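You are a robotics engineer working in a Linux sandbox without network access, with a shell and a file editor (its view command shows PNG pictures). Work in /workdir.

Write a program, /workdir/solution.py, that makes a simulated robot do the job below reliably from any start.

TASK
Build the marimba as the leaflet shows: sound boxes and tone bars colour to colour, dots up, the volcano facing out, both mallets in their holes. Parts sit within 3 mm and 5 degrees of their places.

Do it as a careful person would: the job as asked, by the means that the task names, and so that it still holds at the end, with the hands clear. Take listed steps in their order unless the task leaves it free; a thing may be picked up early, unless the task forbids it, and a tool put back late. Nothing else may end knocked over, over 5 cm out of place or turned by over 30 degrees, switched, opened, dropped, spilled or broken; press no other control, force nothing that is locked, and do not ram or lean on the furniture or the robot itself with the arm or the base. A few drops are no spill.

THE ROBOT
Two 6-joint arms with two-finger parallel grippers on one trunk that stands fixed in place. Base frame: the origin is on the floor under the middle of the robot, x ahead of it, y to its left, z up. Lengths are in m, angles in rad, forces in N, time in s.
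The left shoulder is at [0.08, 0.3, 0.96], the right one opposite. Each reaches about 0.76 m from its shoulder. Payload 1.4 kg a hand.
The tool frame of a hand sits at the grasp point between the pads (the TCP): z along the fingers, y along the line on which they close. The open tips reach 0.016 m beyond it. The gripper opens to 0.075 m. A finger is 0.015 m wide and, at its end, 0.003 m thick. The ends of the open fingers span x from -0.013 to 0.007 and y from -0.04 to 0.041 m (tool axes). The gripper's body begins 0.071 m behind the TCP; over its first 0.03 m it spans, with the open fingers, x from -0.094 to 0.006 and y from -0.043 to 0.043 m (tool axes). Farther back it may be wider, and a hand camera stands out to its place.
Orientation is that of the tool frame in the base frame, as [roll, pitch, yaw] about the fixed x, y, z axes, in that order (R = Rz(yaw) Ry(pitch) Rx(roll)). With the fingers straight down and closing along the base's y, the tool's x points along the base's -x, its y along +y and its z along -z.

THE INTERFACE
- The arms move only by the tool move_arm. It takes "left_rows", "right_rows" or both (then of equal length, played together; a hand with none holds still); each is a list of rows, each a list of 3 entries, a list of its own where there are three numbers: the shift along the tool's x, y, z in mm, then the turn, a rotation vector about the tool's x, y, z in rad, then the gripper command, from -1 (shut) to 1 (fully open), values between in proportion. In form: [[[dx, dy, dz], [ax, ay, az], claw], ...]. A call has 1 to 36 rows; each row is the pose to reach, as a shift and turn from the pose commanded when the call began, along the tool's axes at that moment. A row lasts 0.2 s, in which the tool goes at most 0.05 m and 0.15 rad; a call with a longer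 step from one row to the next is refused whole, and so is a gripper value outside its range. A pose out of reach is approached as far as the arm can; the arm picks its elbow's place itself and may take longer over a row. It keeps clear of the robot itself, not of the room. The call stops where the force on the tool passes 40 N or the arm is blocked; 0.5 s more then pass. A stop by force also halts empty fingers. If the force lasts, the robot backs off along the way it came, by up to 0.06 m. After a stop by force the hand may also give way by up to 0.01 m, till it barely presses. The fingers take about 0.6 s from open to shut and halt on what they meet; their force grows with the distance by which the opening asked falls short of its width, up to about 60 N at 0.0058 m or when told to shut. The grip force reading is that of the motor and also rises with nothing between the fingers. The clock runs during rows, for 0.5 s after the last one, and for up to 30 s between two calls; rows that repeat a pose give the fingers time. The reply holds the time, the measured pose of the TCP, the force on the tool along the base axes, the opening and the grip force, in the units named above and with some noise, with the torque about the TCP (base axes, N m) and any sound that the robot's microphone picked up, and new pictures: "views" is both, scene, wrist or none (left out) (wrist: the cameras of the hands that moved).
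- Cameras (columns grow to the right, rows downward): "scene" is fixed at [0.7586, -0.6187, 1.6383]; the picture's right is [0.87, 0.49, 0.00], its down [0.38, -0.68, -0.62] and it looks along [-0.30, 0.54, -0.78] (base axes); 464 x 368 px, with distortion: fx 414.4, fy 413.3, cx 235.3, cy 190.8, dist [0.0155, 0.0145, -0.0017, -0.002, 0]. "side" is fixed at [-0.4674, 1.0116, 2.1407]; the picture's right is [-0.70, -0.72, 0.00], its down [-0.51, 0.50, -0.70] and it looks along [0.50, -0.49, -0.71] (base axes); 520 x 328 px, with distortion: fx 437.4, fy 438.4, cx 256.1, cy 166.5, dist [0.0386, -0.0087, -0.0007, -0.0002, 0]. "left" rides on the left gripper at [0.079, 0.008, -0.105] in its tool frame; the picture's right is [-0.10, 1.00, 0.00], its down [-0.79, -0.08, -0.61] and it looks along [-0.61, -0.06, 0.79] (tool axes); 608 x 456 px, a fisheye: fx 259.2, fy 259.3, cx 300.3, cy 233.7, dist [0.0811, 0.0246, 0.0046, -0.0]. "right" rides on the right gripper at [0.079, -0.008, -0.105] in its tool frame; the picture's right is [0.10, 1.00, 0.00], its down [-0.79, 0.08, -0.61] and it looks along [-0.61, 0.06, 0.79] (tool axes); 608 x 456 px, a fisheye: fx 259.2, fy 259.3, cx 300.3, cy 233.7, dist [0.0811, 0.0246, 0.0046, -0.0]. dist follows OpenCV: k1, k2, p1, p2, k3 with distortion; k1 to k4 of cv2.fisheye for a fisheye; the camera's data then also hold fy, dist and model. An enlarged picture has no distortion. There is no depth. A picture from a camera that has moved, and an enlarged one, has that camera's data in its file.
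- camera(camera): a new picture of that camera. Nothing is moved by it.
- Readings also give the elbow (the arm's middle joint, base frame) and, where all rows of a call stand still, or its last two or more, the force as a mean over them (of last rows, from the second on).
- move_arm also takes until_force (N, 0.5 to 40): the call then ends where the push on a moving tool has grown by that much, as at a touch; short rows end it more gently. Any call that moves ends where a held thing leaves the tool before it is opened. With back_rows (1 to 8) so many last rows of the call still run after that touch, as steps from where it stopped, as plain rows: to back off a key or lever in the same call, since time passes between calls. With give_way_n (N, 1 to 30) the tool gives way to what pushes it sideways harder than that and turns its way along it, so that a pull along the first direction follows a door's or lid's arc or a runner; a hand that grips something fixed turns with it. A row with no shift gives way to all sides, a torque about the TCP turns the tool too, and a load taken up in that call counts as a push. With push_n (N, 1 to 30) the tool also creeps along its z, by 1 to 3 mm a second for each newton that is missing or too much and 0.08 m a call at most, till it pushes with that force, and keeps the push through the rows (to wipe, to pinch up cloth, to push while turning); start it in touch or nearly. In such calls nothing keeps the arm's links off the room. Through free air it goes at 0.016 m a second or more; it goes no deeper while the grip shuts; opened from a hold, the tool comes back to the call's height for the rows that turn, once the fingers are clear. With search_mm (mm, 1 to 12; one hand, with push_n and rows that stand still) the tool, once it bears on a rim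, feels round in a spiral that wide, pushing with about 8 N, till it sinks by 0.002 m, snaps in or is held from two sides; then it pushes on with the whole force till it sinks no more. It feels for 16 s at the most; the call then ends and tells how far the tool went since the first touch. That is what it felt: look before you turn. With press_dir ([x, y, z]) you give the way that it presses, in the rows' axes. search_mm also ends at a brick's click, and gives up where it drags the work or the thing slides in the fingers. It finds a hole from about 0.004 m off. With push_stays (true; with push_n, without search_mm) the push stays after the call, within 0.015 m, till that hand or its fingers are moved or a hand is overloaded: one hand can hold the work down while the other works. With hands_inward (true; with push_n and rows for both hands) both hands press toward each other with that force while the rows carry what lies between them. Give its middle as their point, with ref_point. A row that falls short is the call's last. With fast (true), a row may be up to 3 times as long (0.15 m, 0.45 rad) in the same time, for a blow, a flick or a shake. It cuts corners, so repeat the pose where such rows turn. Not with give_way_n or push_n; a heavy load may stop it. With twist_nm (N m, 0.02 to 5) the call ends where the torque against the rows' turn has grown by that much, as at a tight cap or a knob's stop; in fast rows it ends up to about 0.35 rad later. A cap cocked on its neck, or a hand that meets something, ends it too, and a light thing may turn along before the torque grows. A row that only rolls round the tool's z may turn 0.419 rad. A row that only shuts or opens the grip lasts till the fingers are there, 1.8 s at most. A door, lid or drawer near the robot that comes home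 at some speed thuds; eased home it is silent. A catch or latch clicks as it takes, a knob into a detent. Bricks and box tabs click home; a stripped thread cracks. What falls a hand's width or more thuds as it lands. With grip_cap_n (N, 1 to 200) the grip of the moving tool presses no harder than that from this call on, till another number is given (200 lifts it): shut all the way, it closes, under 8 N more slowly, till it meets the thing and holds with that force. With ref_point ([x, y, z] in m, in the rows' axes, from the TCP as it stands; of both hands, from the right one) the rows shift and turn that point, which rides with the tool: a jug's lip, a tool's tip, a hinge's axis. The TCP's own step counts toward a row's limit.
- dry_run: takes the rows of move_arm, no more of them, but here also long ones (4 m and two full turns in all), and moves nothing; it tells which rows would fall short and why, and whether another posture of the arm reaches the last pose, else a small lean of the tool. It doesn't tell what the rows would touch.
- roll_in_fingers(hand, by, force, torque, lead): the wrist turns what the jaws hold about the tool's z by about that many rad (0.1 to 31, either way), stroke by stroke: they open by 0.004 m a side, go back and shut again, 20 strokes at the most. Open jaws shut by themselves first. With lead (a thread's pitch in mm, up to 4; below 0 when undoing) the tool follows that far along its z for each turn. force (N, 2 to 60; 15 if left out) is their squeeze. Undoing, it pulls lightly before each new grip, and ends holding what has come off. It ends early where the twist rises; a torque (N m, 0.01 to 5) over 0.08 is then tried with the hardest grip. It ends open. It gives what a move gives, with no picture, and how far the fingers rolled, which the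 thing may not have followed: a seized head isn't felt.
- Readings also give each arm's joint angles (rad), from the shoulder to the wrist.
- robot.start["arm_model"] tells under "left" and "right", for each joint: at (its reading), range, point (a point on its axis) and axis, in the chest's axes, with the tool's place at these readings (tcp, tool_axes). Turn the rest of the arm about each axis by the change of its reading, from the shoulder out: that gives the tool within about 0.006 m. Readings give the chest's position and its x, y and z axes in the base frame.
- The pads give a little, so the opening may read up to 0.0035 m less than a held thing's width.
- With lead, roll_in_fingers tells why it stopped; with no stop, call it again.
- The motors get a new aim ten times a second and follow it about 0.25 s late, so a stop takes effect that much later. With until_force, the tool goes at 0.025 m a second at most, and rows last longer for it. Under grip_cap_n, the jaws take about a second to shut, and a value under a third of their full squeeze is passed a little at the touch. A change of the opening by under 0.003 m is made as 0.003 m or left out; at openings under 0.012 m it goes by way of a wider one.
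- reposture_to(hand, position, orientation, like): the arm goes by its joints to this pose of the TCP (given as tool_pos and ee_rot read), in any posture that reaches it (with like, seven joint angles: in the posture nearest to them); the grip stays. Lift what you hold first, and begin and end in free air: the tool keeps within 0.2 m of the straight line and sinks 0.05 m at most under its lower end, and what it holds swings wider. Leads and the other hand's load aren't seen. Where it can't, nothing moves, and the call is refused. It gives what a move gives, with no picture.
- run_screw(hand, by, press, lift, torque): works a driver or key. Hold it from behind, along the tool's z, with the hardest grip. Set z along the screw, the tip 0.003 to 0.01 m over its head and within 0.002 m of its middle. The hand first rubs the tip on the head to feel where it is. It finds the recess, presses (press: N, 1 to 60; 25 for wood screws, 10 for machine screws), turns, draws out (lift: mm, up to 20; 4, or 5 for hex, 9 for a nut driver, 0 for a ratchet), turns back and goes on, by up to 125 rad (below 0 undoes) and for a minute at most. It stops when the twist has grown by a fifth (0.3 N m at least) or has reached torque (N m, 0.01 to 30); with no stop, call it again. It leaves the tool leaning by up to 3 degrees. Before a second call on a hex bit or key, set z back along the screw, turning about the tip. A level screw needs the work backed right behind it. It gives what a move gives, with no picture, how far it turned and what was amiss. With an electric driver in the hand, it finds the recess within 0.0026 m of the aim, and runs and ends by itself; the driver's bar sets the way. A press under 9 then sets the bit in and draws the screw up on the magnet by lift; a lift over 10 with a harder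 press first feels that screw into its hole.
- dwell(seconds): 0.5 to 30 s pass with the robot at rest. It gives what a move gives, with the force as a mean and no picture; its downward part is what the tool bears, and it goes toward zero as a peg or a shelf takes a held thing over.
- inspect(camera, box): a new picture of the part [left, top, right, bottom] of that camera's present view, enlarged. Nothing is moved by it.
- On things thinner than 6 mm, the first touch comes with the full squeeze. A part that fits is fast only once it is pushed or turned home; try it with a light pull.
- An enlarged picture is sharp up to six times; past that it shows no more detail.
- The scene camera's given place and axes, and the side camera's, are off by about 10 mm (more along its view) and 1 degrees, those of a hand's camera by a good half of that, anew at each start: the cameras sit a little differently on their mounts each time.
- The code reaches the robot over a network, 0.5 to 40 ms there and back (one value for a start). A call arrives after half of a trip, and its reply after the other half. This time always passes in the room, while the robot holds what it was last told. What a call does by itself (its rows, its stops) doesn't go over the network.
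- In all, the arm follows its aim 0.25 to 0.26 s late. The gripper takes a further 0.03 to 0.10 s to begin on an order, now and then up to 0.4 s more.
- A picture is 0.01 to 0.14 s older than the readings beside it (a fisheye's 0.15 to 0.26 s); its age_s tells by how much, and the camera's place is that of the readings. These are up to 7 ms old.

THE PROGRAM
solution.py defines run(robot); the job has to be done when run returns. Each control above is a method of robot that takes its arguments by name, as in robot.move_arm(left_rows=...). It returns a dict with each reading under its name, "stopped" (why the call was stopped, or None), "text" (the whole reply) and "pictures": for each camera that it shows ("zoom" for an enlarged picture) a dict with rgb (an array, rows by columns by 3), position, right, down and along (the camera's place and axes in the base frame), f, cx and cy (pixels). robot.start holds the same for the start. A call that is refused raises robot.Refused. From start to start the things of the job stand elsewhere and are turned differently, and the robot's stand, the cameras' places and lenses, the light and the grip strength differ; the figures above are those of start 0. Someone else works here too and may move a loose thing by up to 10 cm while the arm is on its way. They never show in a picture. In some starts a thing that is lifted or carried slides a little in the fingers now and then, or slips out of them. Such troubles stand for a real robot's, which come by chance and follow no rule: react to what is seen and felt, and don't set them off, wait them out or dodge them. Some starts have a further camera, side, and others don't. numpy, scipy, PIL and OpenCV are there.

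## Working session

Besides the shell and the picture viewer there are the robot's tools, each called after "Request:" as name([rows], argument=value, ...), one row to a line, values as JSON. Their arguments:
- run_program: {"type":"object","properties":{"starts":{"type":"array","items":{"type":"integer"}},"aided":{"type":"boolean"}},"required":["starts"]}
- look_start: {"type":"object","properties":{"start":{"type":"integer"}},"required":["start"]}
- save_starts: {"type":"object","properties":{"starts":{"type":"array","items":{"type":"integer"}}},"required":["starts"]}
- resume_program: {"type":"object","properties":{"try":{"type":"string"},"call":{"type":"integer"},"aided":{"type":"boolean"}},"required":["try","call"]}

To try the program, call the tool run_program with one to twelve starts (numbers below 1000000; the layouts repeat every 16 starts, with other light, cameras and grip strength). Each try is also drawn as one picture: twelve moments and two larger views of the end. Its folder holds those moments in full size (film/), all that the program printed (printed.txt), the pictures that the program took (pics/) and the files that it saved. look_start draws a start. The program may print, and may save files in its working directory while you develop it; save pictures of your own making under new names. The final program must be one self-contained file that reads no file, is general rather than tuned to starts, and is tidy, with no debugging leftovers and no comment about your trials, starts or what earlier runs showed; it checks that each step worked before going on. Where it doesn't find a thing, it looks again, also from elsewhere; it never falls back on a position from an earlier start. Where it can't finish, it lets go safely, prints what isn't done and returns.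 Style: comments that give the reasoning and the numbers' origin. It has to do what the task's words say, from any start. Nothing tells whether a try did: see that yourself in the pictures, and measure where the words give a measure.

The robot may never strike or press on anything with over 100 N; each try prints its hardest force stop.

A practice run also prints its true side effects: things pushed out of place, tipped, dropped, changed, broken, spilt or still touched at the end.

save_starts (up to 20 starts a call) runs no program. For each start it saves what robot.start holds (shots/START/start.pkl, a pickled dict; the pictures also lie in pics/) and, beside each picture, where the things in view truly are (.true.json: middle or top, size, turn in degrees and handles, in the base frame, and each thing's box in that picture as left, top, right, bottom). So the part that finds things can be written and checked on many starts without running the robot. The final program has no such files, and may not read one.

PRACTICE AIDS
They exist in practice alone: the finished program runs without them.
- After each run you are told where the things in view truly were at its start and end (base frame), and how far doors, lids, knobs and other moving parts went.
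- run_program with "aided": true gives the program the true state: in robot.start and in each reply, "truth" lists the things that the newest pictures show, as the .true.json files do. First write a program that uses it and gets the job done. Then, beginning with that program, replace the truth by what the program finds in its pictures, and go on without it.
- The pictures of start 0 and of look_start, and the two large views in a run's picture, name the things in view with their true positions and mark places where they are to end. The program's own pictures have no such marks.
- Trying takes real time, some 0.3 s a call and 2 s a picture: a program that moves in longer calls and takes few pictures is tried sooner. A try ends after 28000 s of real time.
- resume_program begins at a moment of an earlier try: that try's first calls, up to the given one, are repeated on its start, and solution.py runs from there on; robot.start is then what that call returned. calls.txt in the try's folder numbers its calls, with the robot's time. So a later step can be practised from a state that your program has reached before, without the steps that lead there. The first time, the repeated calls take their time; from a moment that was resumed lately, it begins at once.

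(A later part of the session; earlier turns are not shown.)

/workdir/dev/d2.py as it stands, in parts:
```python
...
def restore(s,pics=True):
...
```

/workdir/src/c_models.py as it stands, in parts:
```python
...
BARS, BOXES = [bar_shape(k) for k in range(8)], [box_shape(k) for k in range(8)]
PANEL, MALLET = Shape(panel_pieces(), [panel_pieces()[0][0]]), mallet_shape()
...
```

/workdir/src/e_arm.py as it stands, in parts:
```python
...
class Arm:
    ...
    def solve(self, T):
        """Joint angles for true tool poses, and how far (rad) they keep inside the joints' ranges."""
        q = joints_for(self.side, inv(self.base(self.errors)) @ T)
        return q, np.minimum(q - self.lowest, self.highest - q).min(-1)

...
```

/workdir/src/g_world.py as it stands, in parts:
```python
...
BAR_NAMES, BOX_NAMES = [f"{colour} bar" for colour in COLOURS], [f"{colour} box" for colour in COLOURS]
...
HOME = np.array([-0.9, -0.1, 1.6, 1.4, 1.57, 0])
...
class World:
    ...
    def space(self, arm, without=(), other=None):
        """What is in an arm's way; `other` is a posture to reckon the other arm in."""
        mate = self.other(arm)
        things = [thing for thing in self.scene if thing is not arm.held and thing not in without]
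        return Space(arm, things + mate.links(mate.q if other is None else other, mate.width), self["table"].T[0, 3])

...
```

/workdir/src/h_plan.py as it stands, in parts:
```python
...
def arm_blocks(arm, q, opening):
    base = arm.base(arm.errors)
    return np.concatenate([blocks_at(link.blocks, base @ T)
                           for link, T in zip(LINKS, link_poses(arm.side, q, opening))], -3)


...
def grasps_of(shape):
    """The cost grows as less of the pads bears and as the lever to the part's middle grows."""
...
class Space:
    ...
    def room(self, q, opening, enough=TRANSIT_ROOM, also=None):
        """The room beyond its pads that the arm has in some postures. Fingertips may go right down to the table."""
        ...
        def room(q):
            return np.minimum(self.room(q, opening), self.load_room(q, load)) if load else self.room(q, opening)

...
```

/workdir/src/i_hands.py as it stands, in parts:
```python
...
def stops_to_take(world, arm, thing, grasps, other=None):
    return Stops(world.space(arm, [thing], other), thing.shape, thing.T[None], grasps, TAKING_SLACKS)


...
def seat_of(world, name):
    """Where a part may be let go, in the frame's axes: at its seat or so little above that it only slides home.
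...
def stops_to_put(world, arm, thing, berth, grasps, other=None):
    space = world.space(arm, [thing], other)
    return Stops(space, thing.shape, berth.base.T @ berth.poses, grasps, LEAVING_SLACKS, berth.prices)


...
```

View /workdir/v/a0.png

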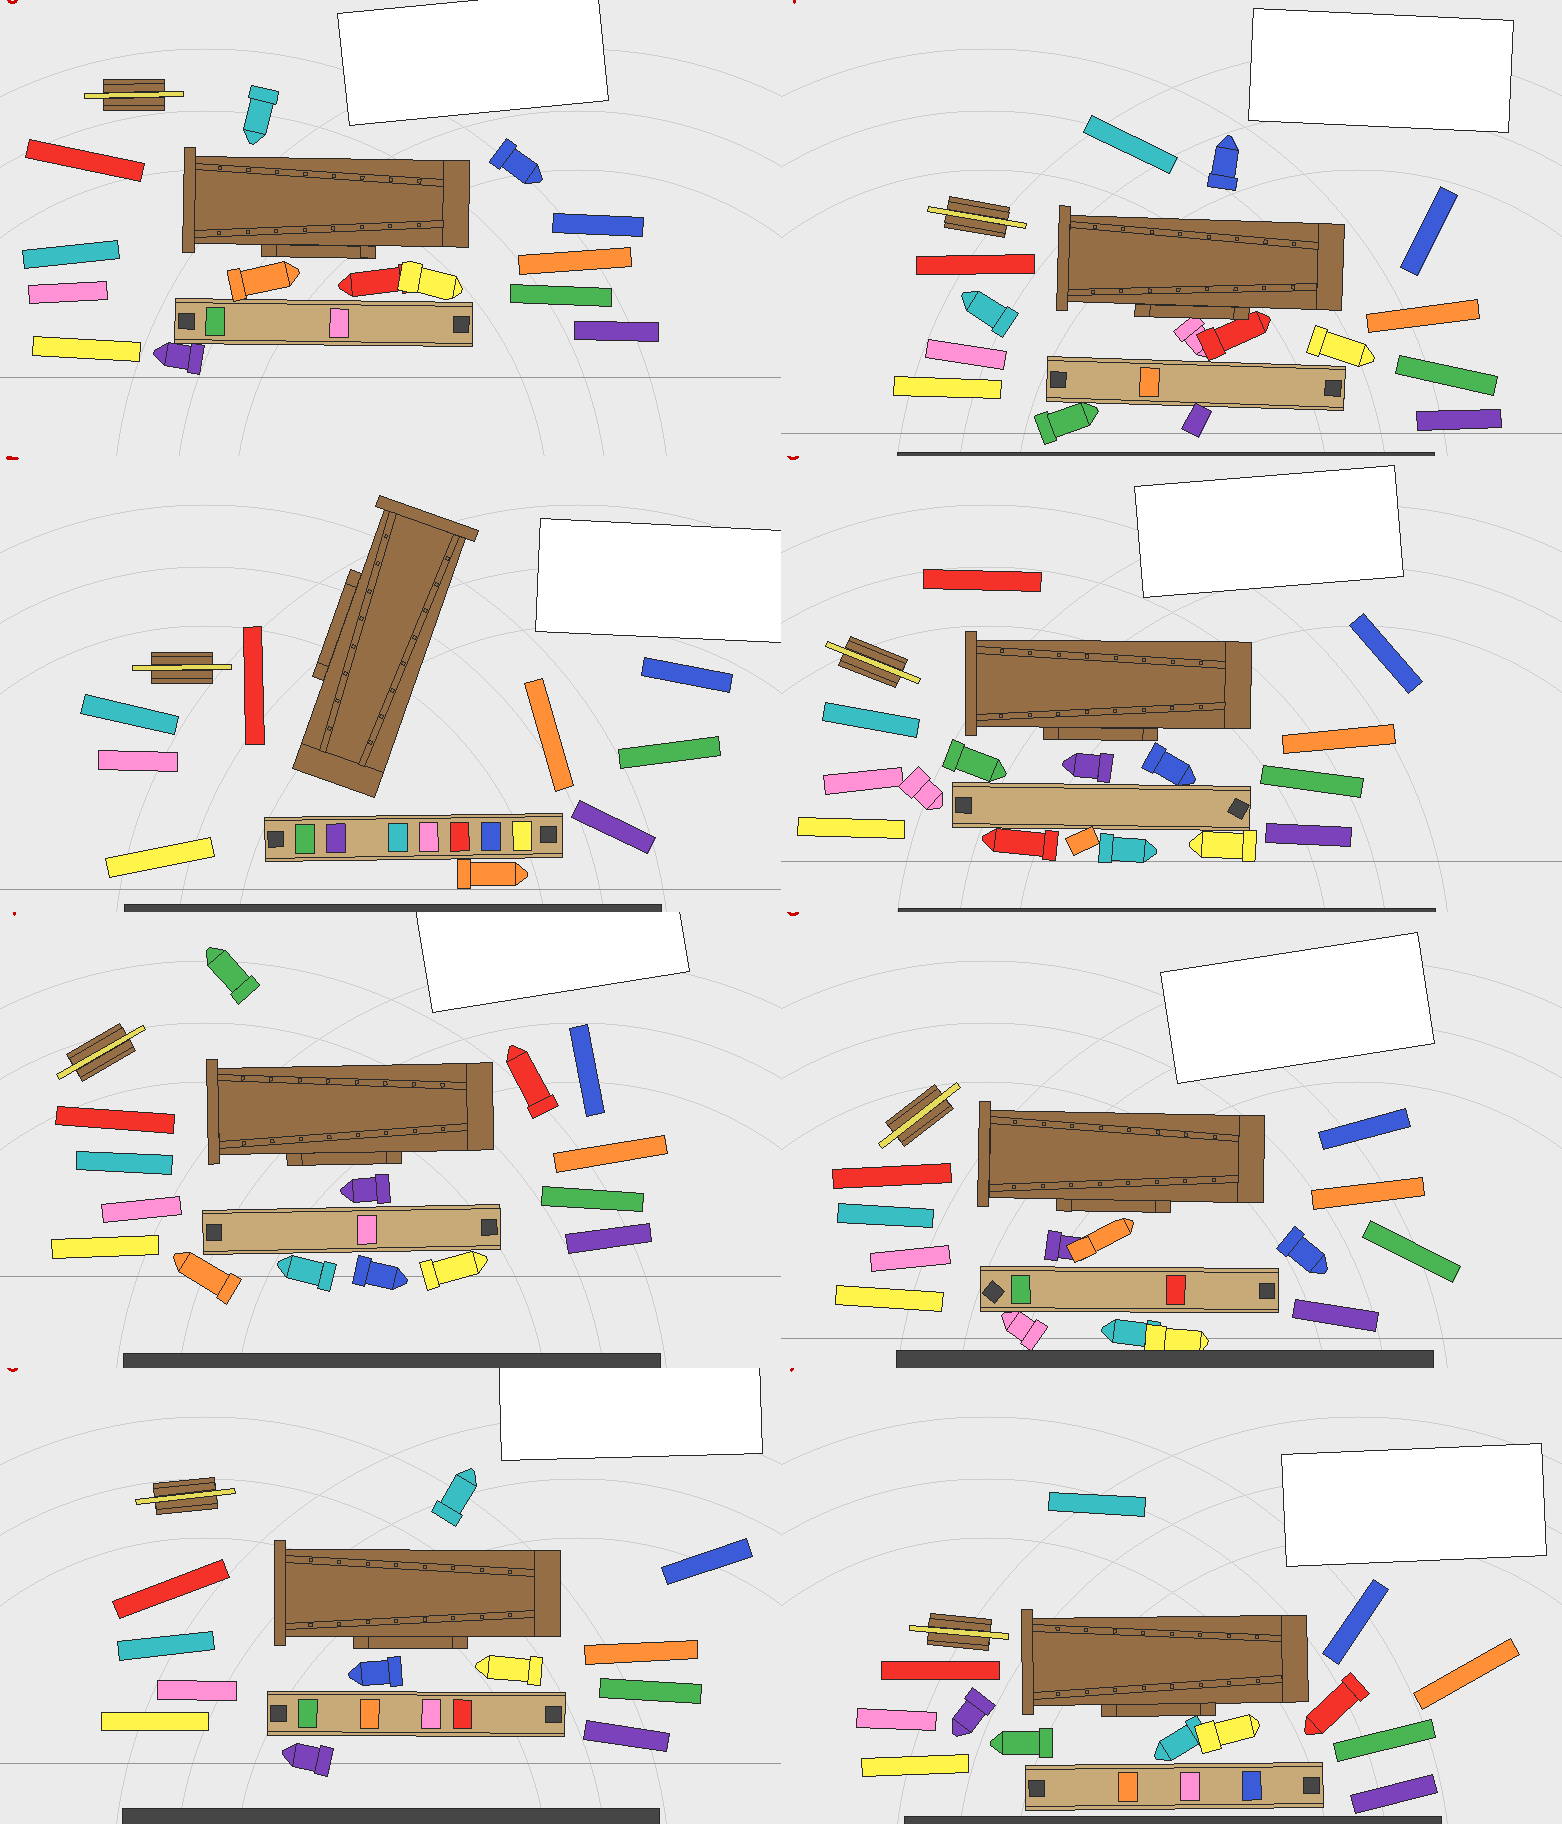

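View /workdir/v/a1.png

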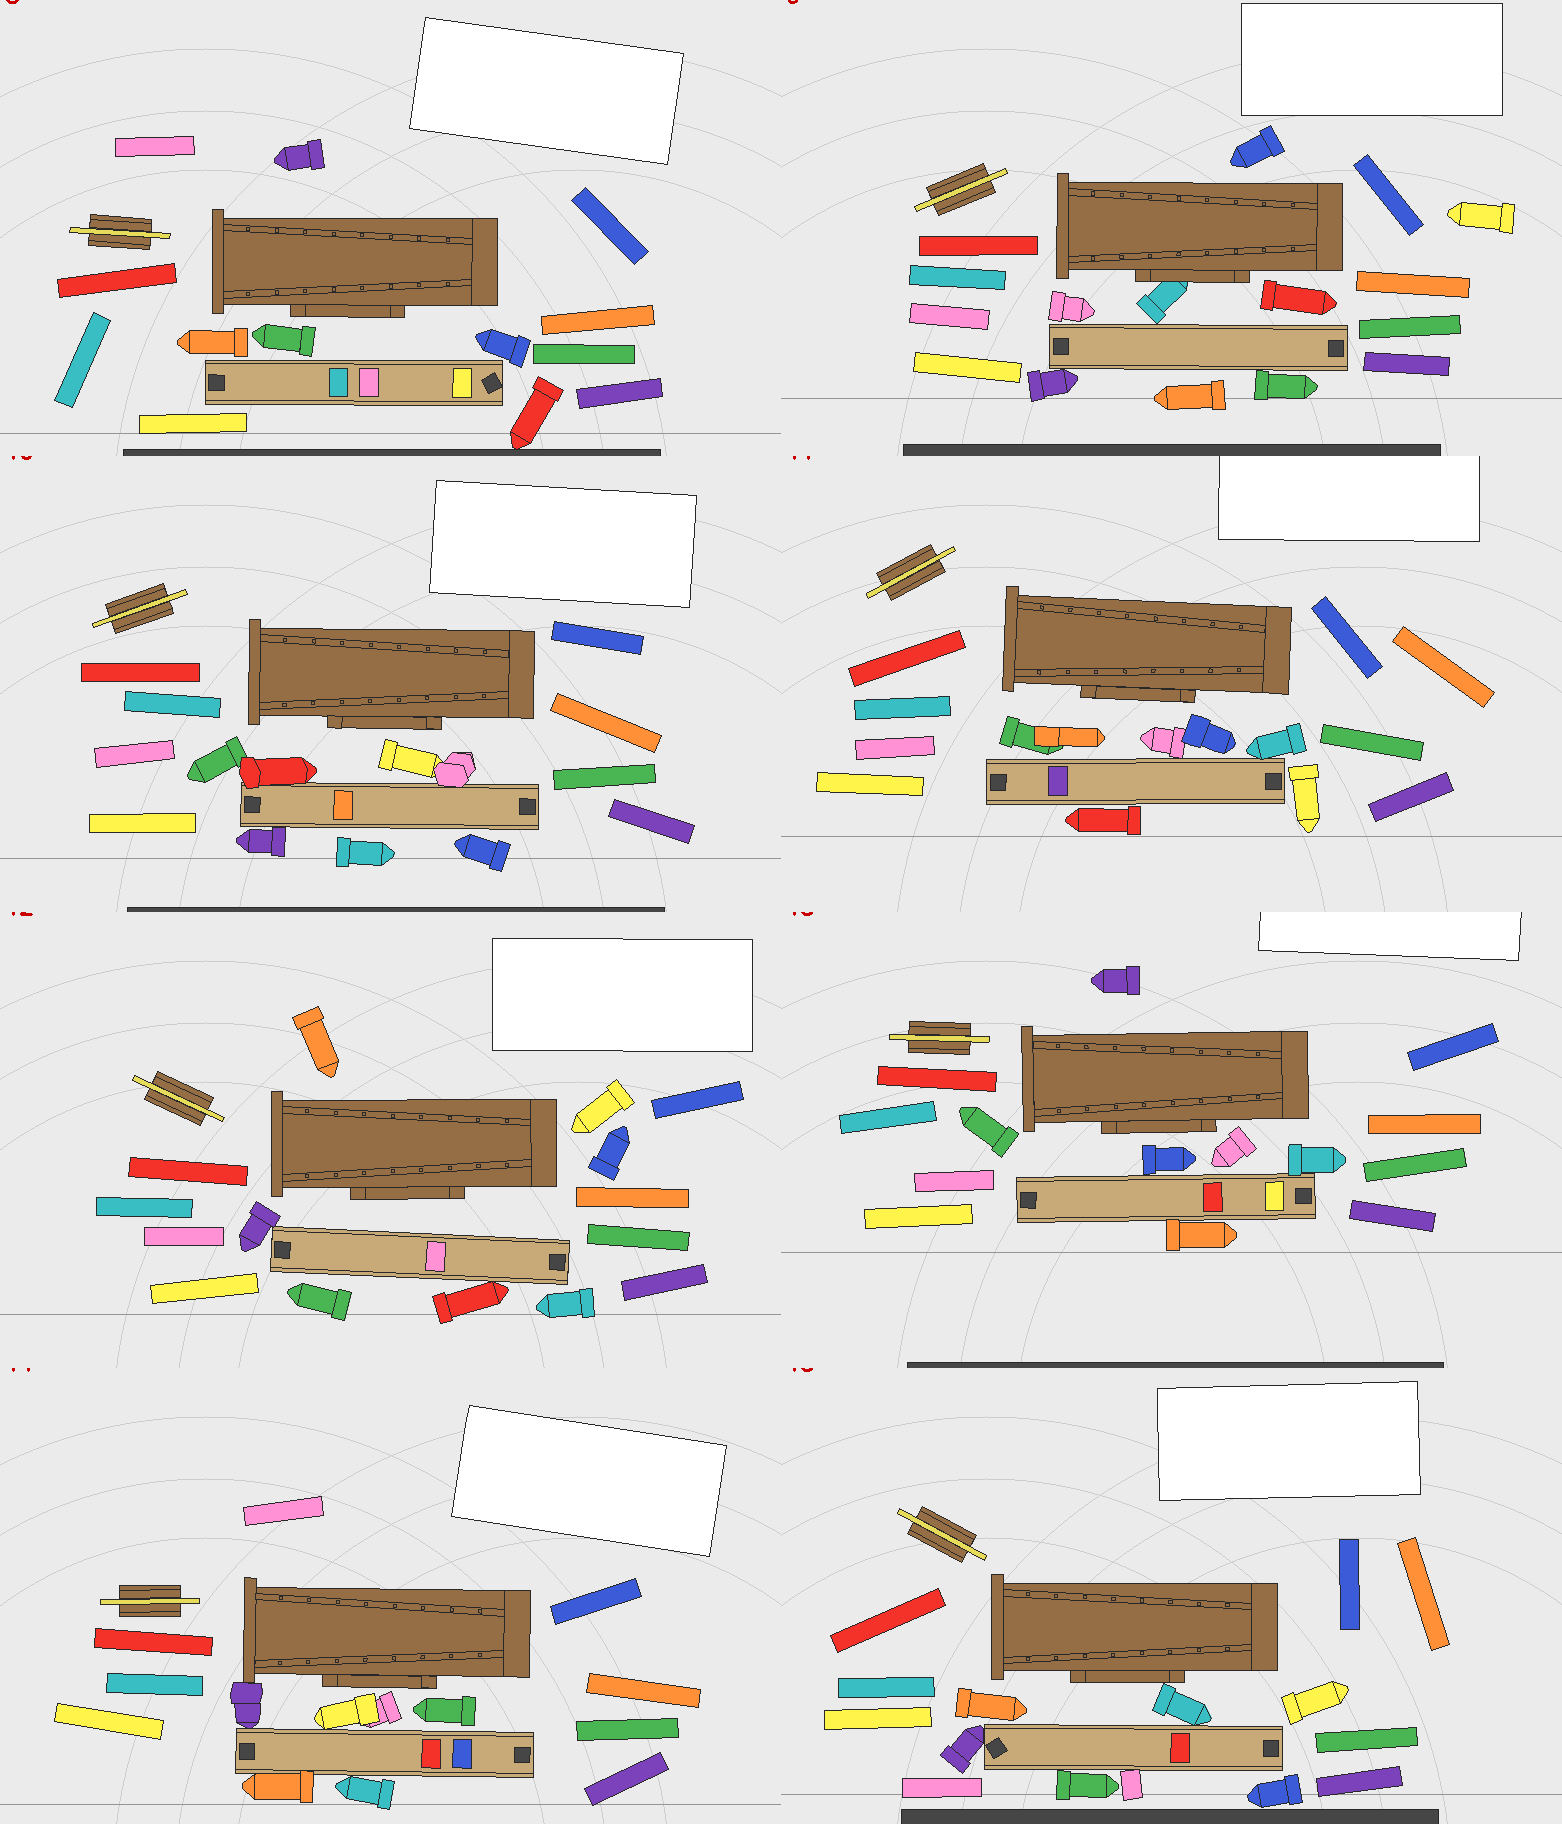

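```bash
cd /workdir
export OMP_NUM_THREADS=1; cat > dev/t.py <<'E'
from d2 import *
for s in range(16):
    w,_=restore(s,False)
    print(s,[n for n in BAR_NAMES if w[n].T[2,2]<.99],[(n,int(np.degrees(np.arccos(w[n].T[2,2])))) for n in BOX_NAMES if 0.1<abs(w[n].T[2,2])<.99 or w[n].T[2,2]<-.9],'panel y',w['panel'].T[:2,1].round(1))
for sh in (BOXES[0],BOXES[7],BARS[0],BARS[7],PANEL,MALLET):
    t=time.time();print(len(grasps_of(sh)),round(time.time()-t,2),len(sh.sides))
a=w.arms['left'];sp=w.space(a,[w['red box']],HOME);t=time.time();S=stops_to_take(w,a,w['red box'],grasps_of(BOXES[0]),HOME);print(len(S),time.time()-t)
t=time.time();S=stops_to_put(w,a,w['red box'],seat_of(w,'red box'),grasps_of(BOXES[0]),HOME);print(len(S),time.time()-t)
q=a.solve(S.poses@S.grasps.T)[0];t=time.time();sp.room(q,0.03);print(len(q),(time.time()-t)/len(q)*1e6,'us')
t=time.time();arm_blocks(a,q,0.03);print(len(q),(time.time()-t)/len(q)*1e6,'us')
t=time.time();S[0];S[5];S[9];print((time.time()-t)/3)
E
python dev/t.py; cat dev/p3.py | head -20
```

```text
0 [] [('yellow box', 62)] panel y [1. 0.]
1 [] [('red box', 68)] panel y [ 1.  -0.2]
2 [] [] panel y [-1. -0.]
3 [] [('pink box', 71)] panel y [ 0.9 -0.4]
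4 [] [] panel y [0.9 0.5]
5 [] [('orange box', 63), ('yellow box', 61)] panel y [-0.8 -0.6]
6 [] [] panel y [1.  0.1]
7 [] [('yellow box', 61)] panel y [ 1.  -0.1]
8 [] [] panel y [-1.   0.1]
9 [] [] panel y [0.9 0.4]
10 [] [('red box', 74), ('pink box', 49)] panel y [0.9 0.3]
11 [] [('orange box', 62), ('blue box', 60)] panel y [0.9 0.5]
12 [] [] panel y [-0.9  0.4]
13 [] [] panel y [-1.  0.]
14 [] [('yellow box', 62), ('purple box', 55)] panel y [-1. -0.]
15 [] [] panel y [ 0.9 -0.5]
3834 0.22 4
1912 0.08 4
2304 0.08 4
2812 0.08 4
2560 0.11 2
3876 0.05 4
192 0.03345537185668945
1820 0.43903350830078125
1820 52.98197924435794 us
1820 2.896523737645411 us
0.003893772761027018
from d2 import *
RS=np.array([rz(a)@ry(t)@rz(r-a)@FINGERS_DOWN for t in np.array([0,15,28,38,46,53,60])*DEG for a in np.arange(0,360,15)*DEG*(t>0) for r in np.arange(0,360,30)*DEG])
RS=np.unique(RS.round(6),axis=0);TIP=MM*grid((-4.6,6),(-3,3),(12,))
def presses(thing):
    sh=thing.shape;n=sh.skin_normals@thing.T[:3,:3].T;P=sh.skin[n[:,2]>.8][:400];N=sh.skin_normals[n[:,2]>.8][:400]
    ok=np.all([sh.depth_inside(P-1.5*MM*N+thing.T[:3,:3].T@d)>0 for d in 4*MM*np.array([[1,0,0],[-1,0,0],[0,1,0],[0,-1,0]])],0)
    P=carry(thing.T,P[ok][:25]);c=TIP@np.swapaxes(RS,1,2);low=c[np.arange(len(c)),c[...,2].argmin(1)]
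    return pose(RS,P[:,None]-low).reshape(-1,4,4)
if __name__=='__main__':
  for s in map(int,sys.argv[1:]):
    w,_=restore(s,False);t0=time.time();out=[]
    for a in w.arms.values(): a.motors=HOME.copy()
    for n in SEATS:
        t=w[n];G=grasps_of(t.shape)
        b=[stops_to_take(w,a,t,G).best() for a in w.arms.values()];c=min([x.cost for x in b if x]+[99]);o=''
        if c>2.5:
            o=f'{n}: {c:.1f}'
            if 'box' in n:
                b=[stops_to_take(w,a,t,G.leaning([-.3,-.15,.15,.3])).best() for a in w.arms.values()];c=min([x.cost for x in b if x]+[99]);o+=f' lean {c:.1f}'
            if c>3.5 and n!='panel':
```

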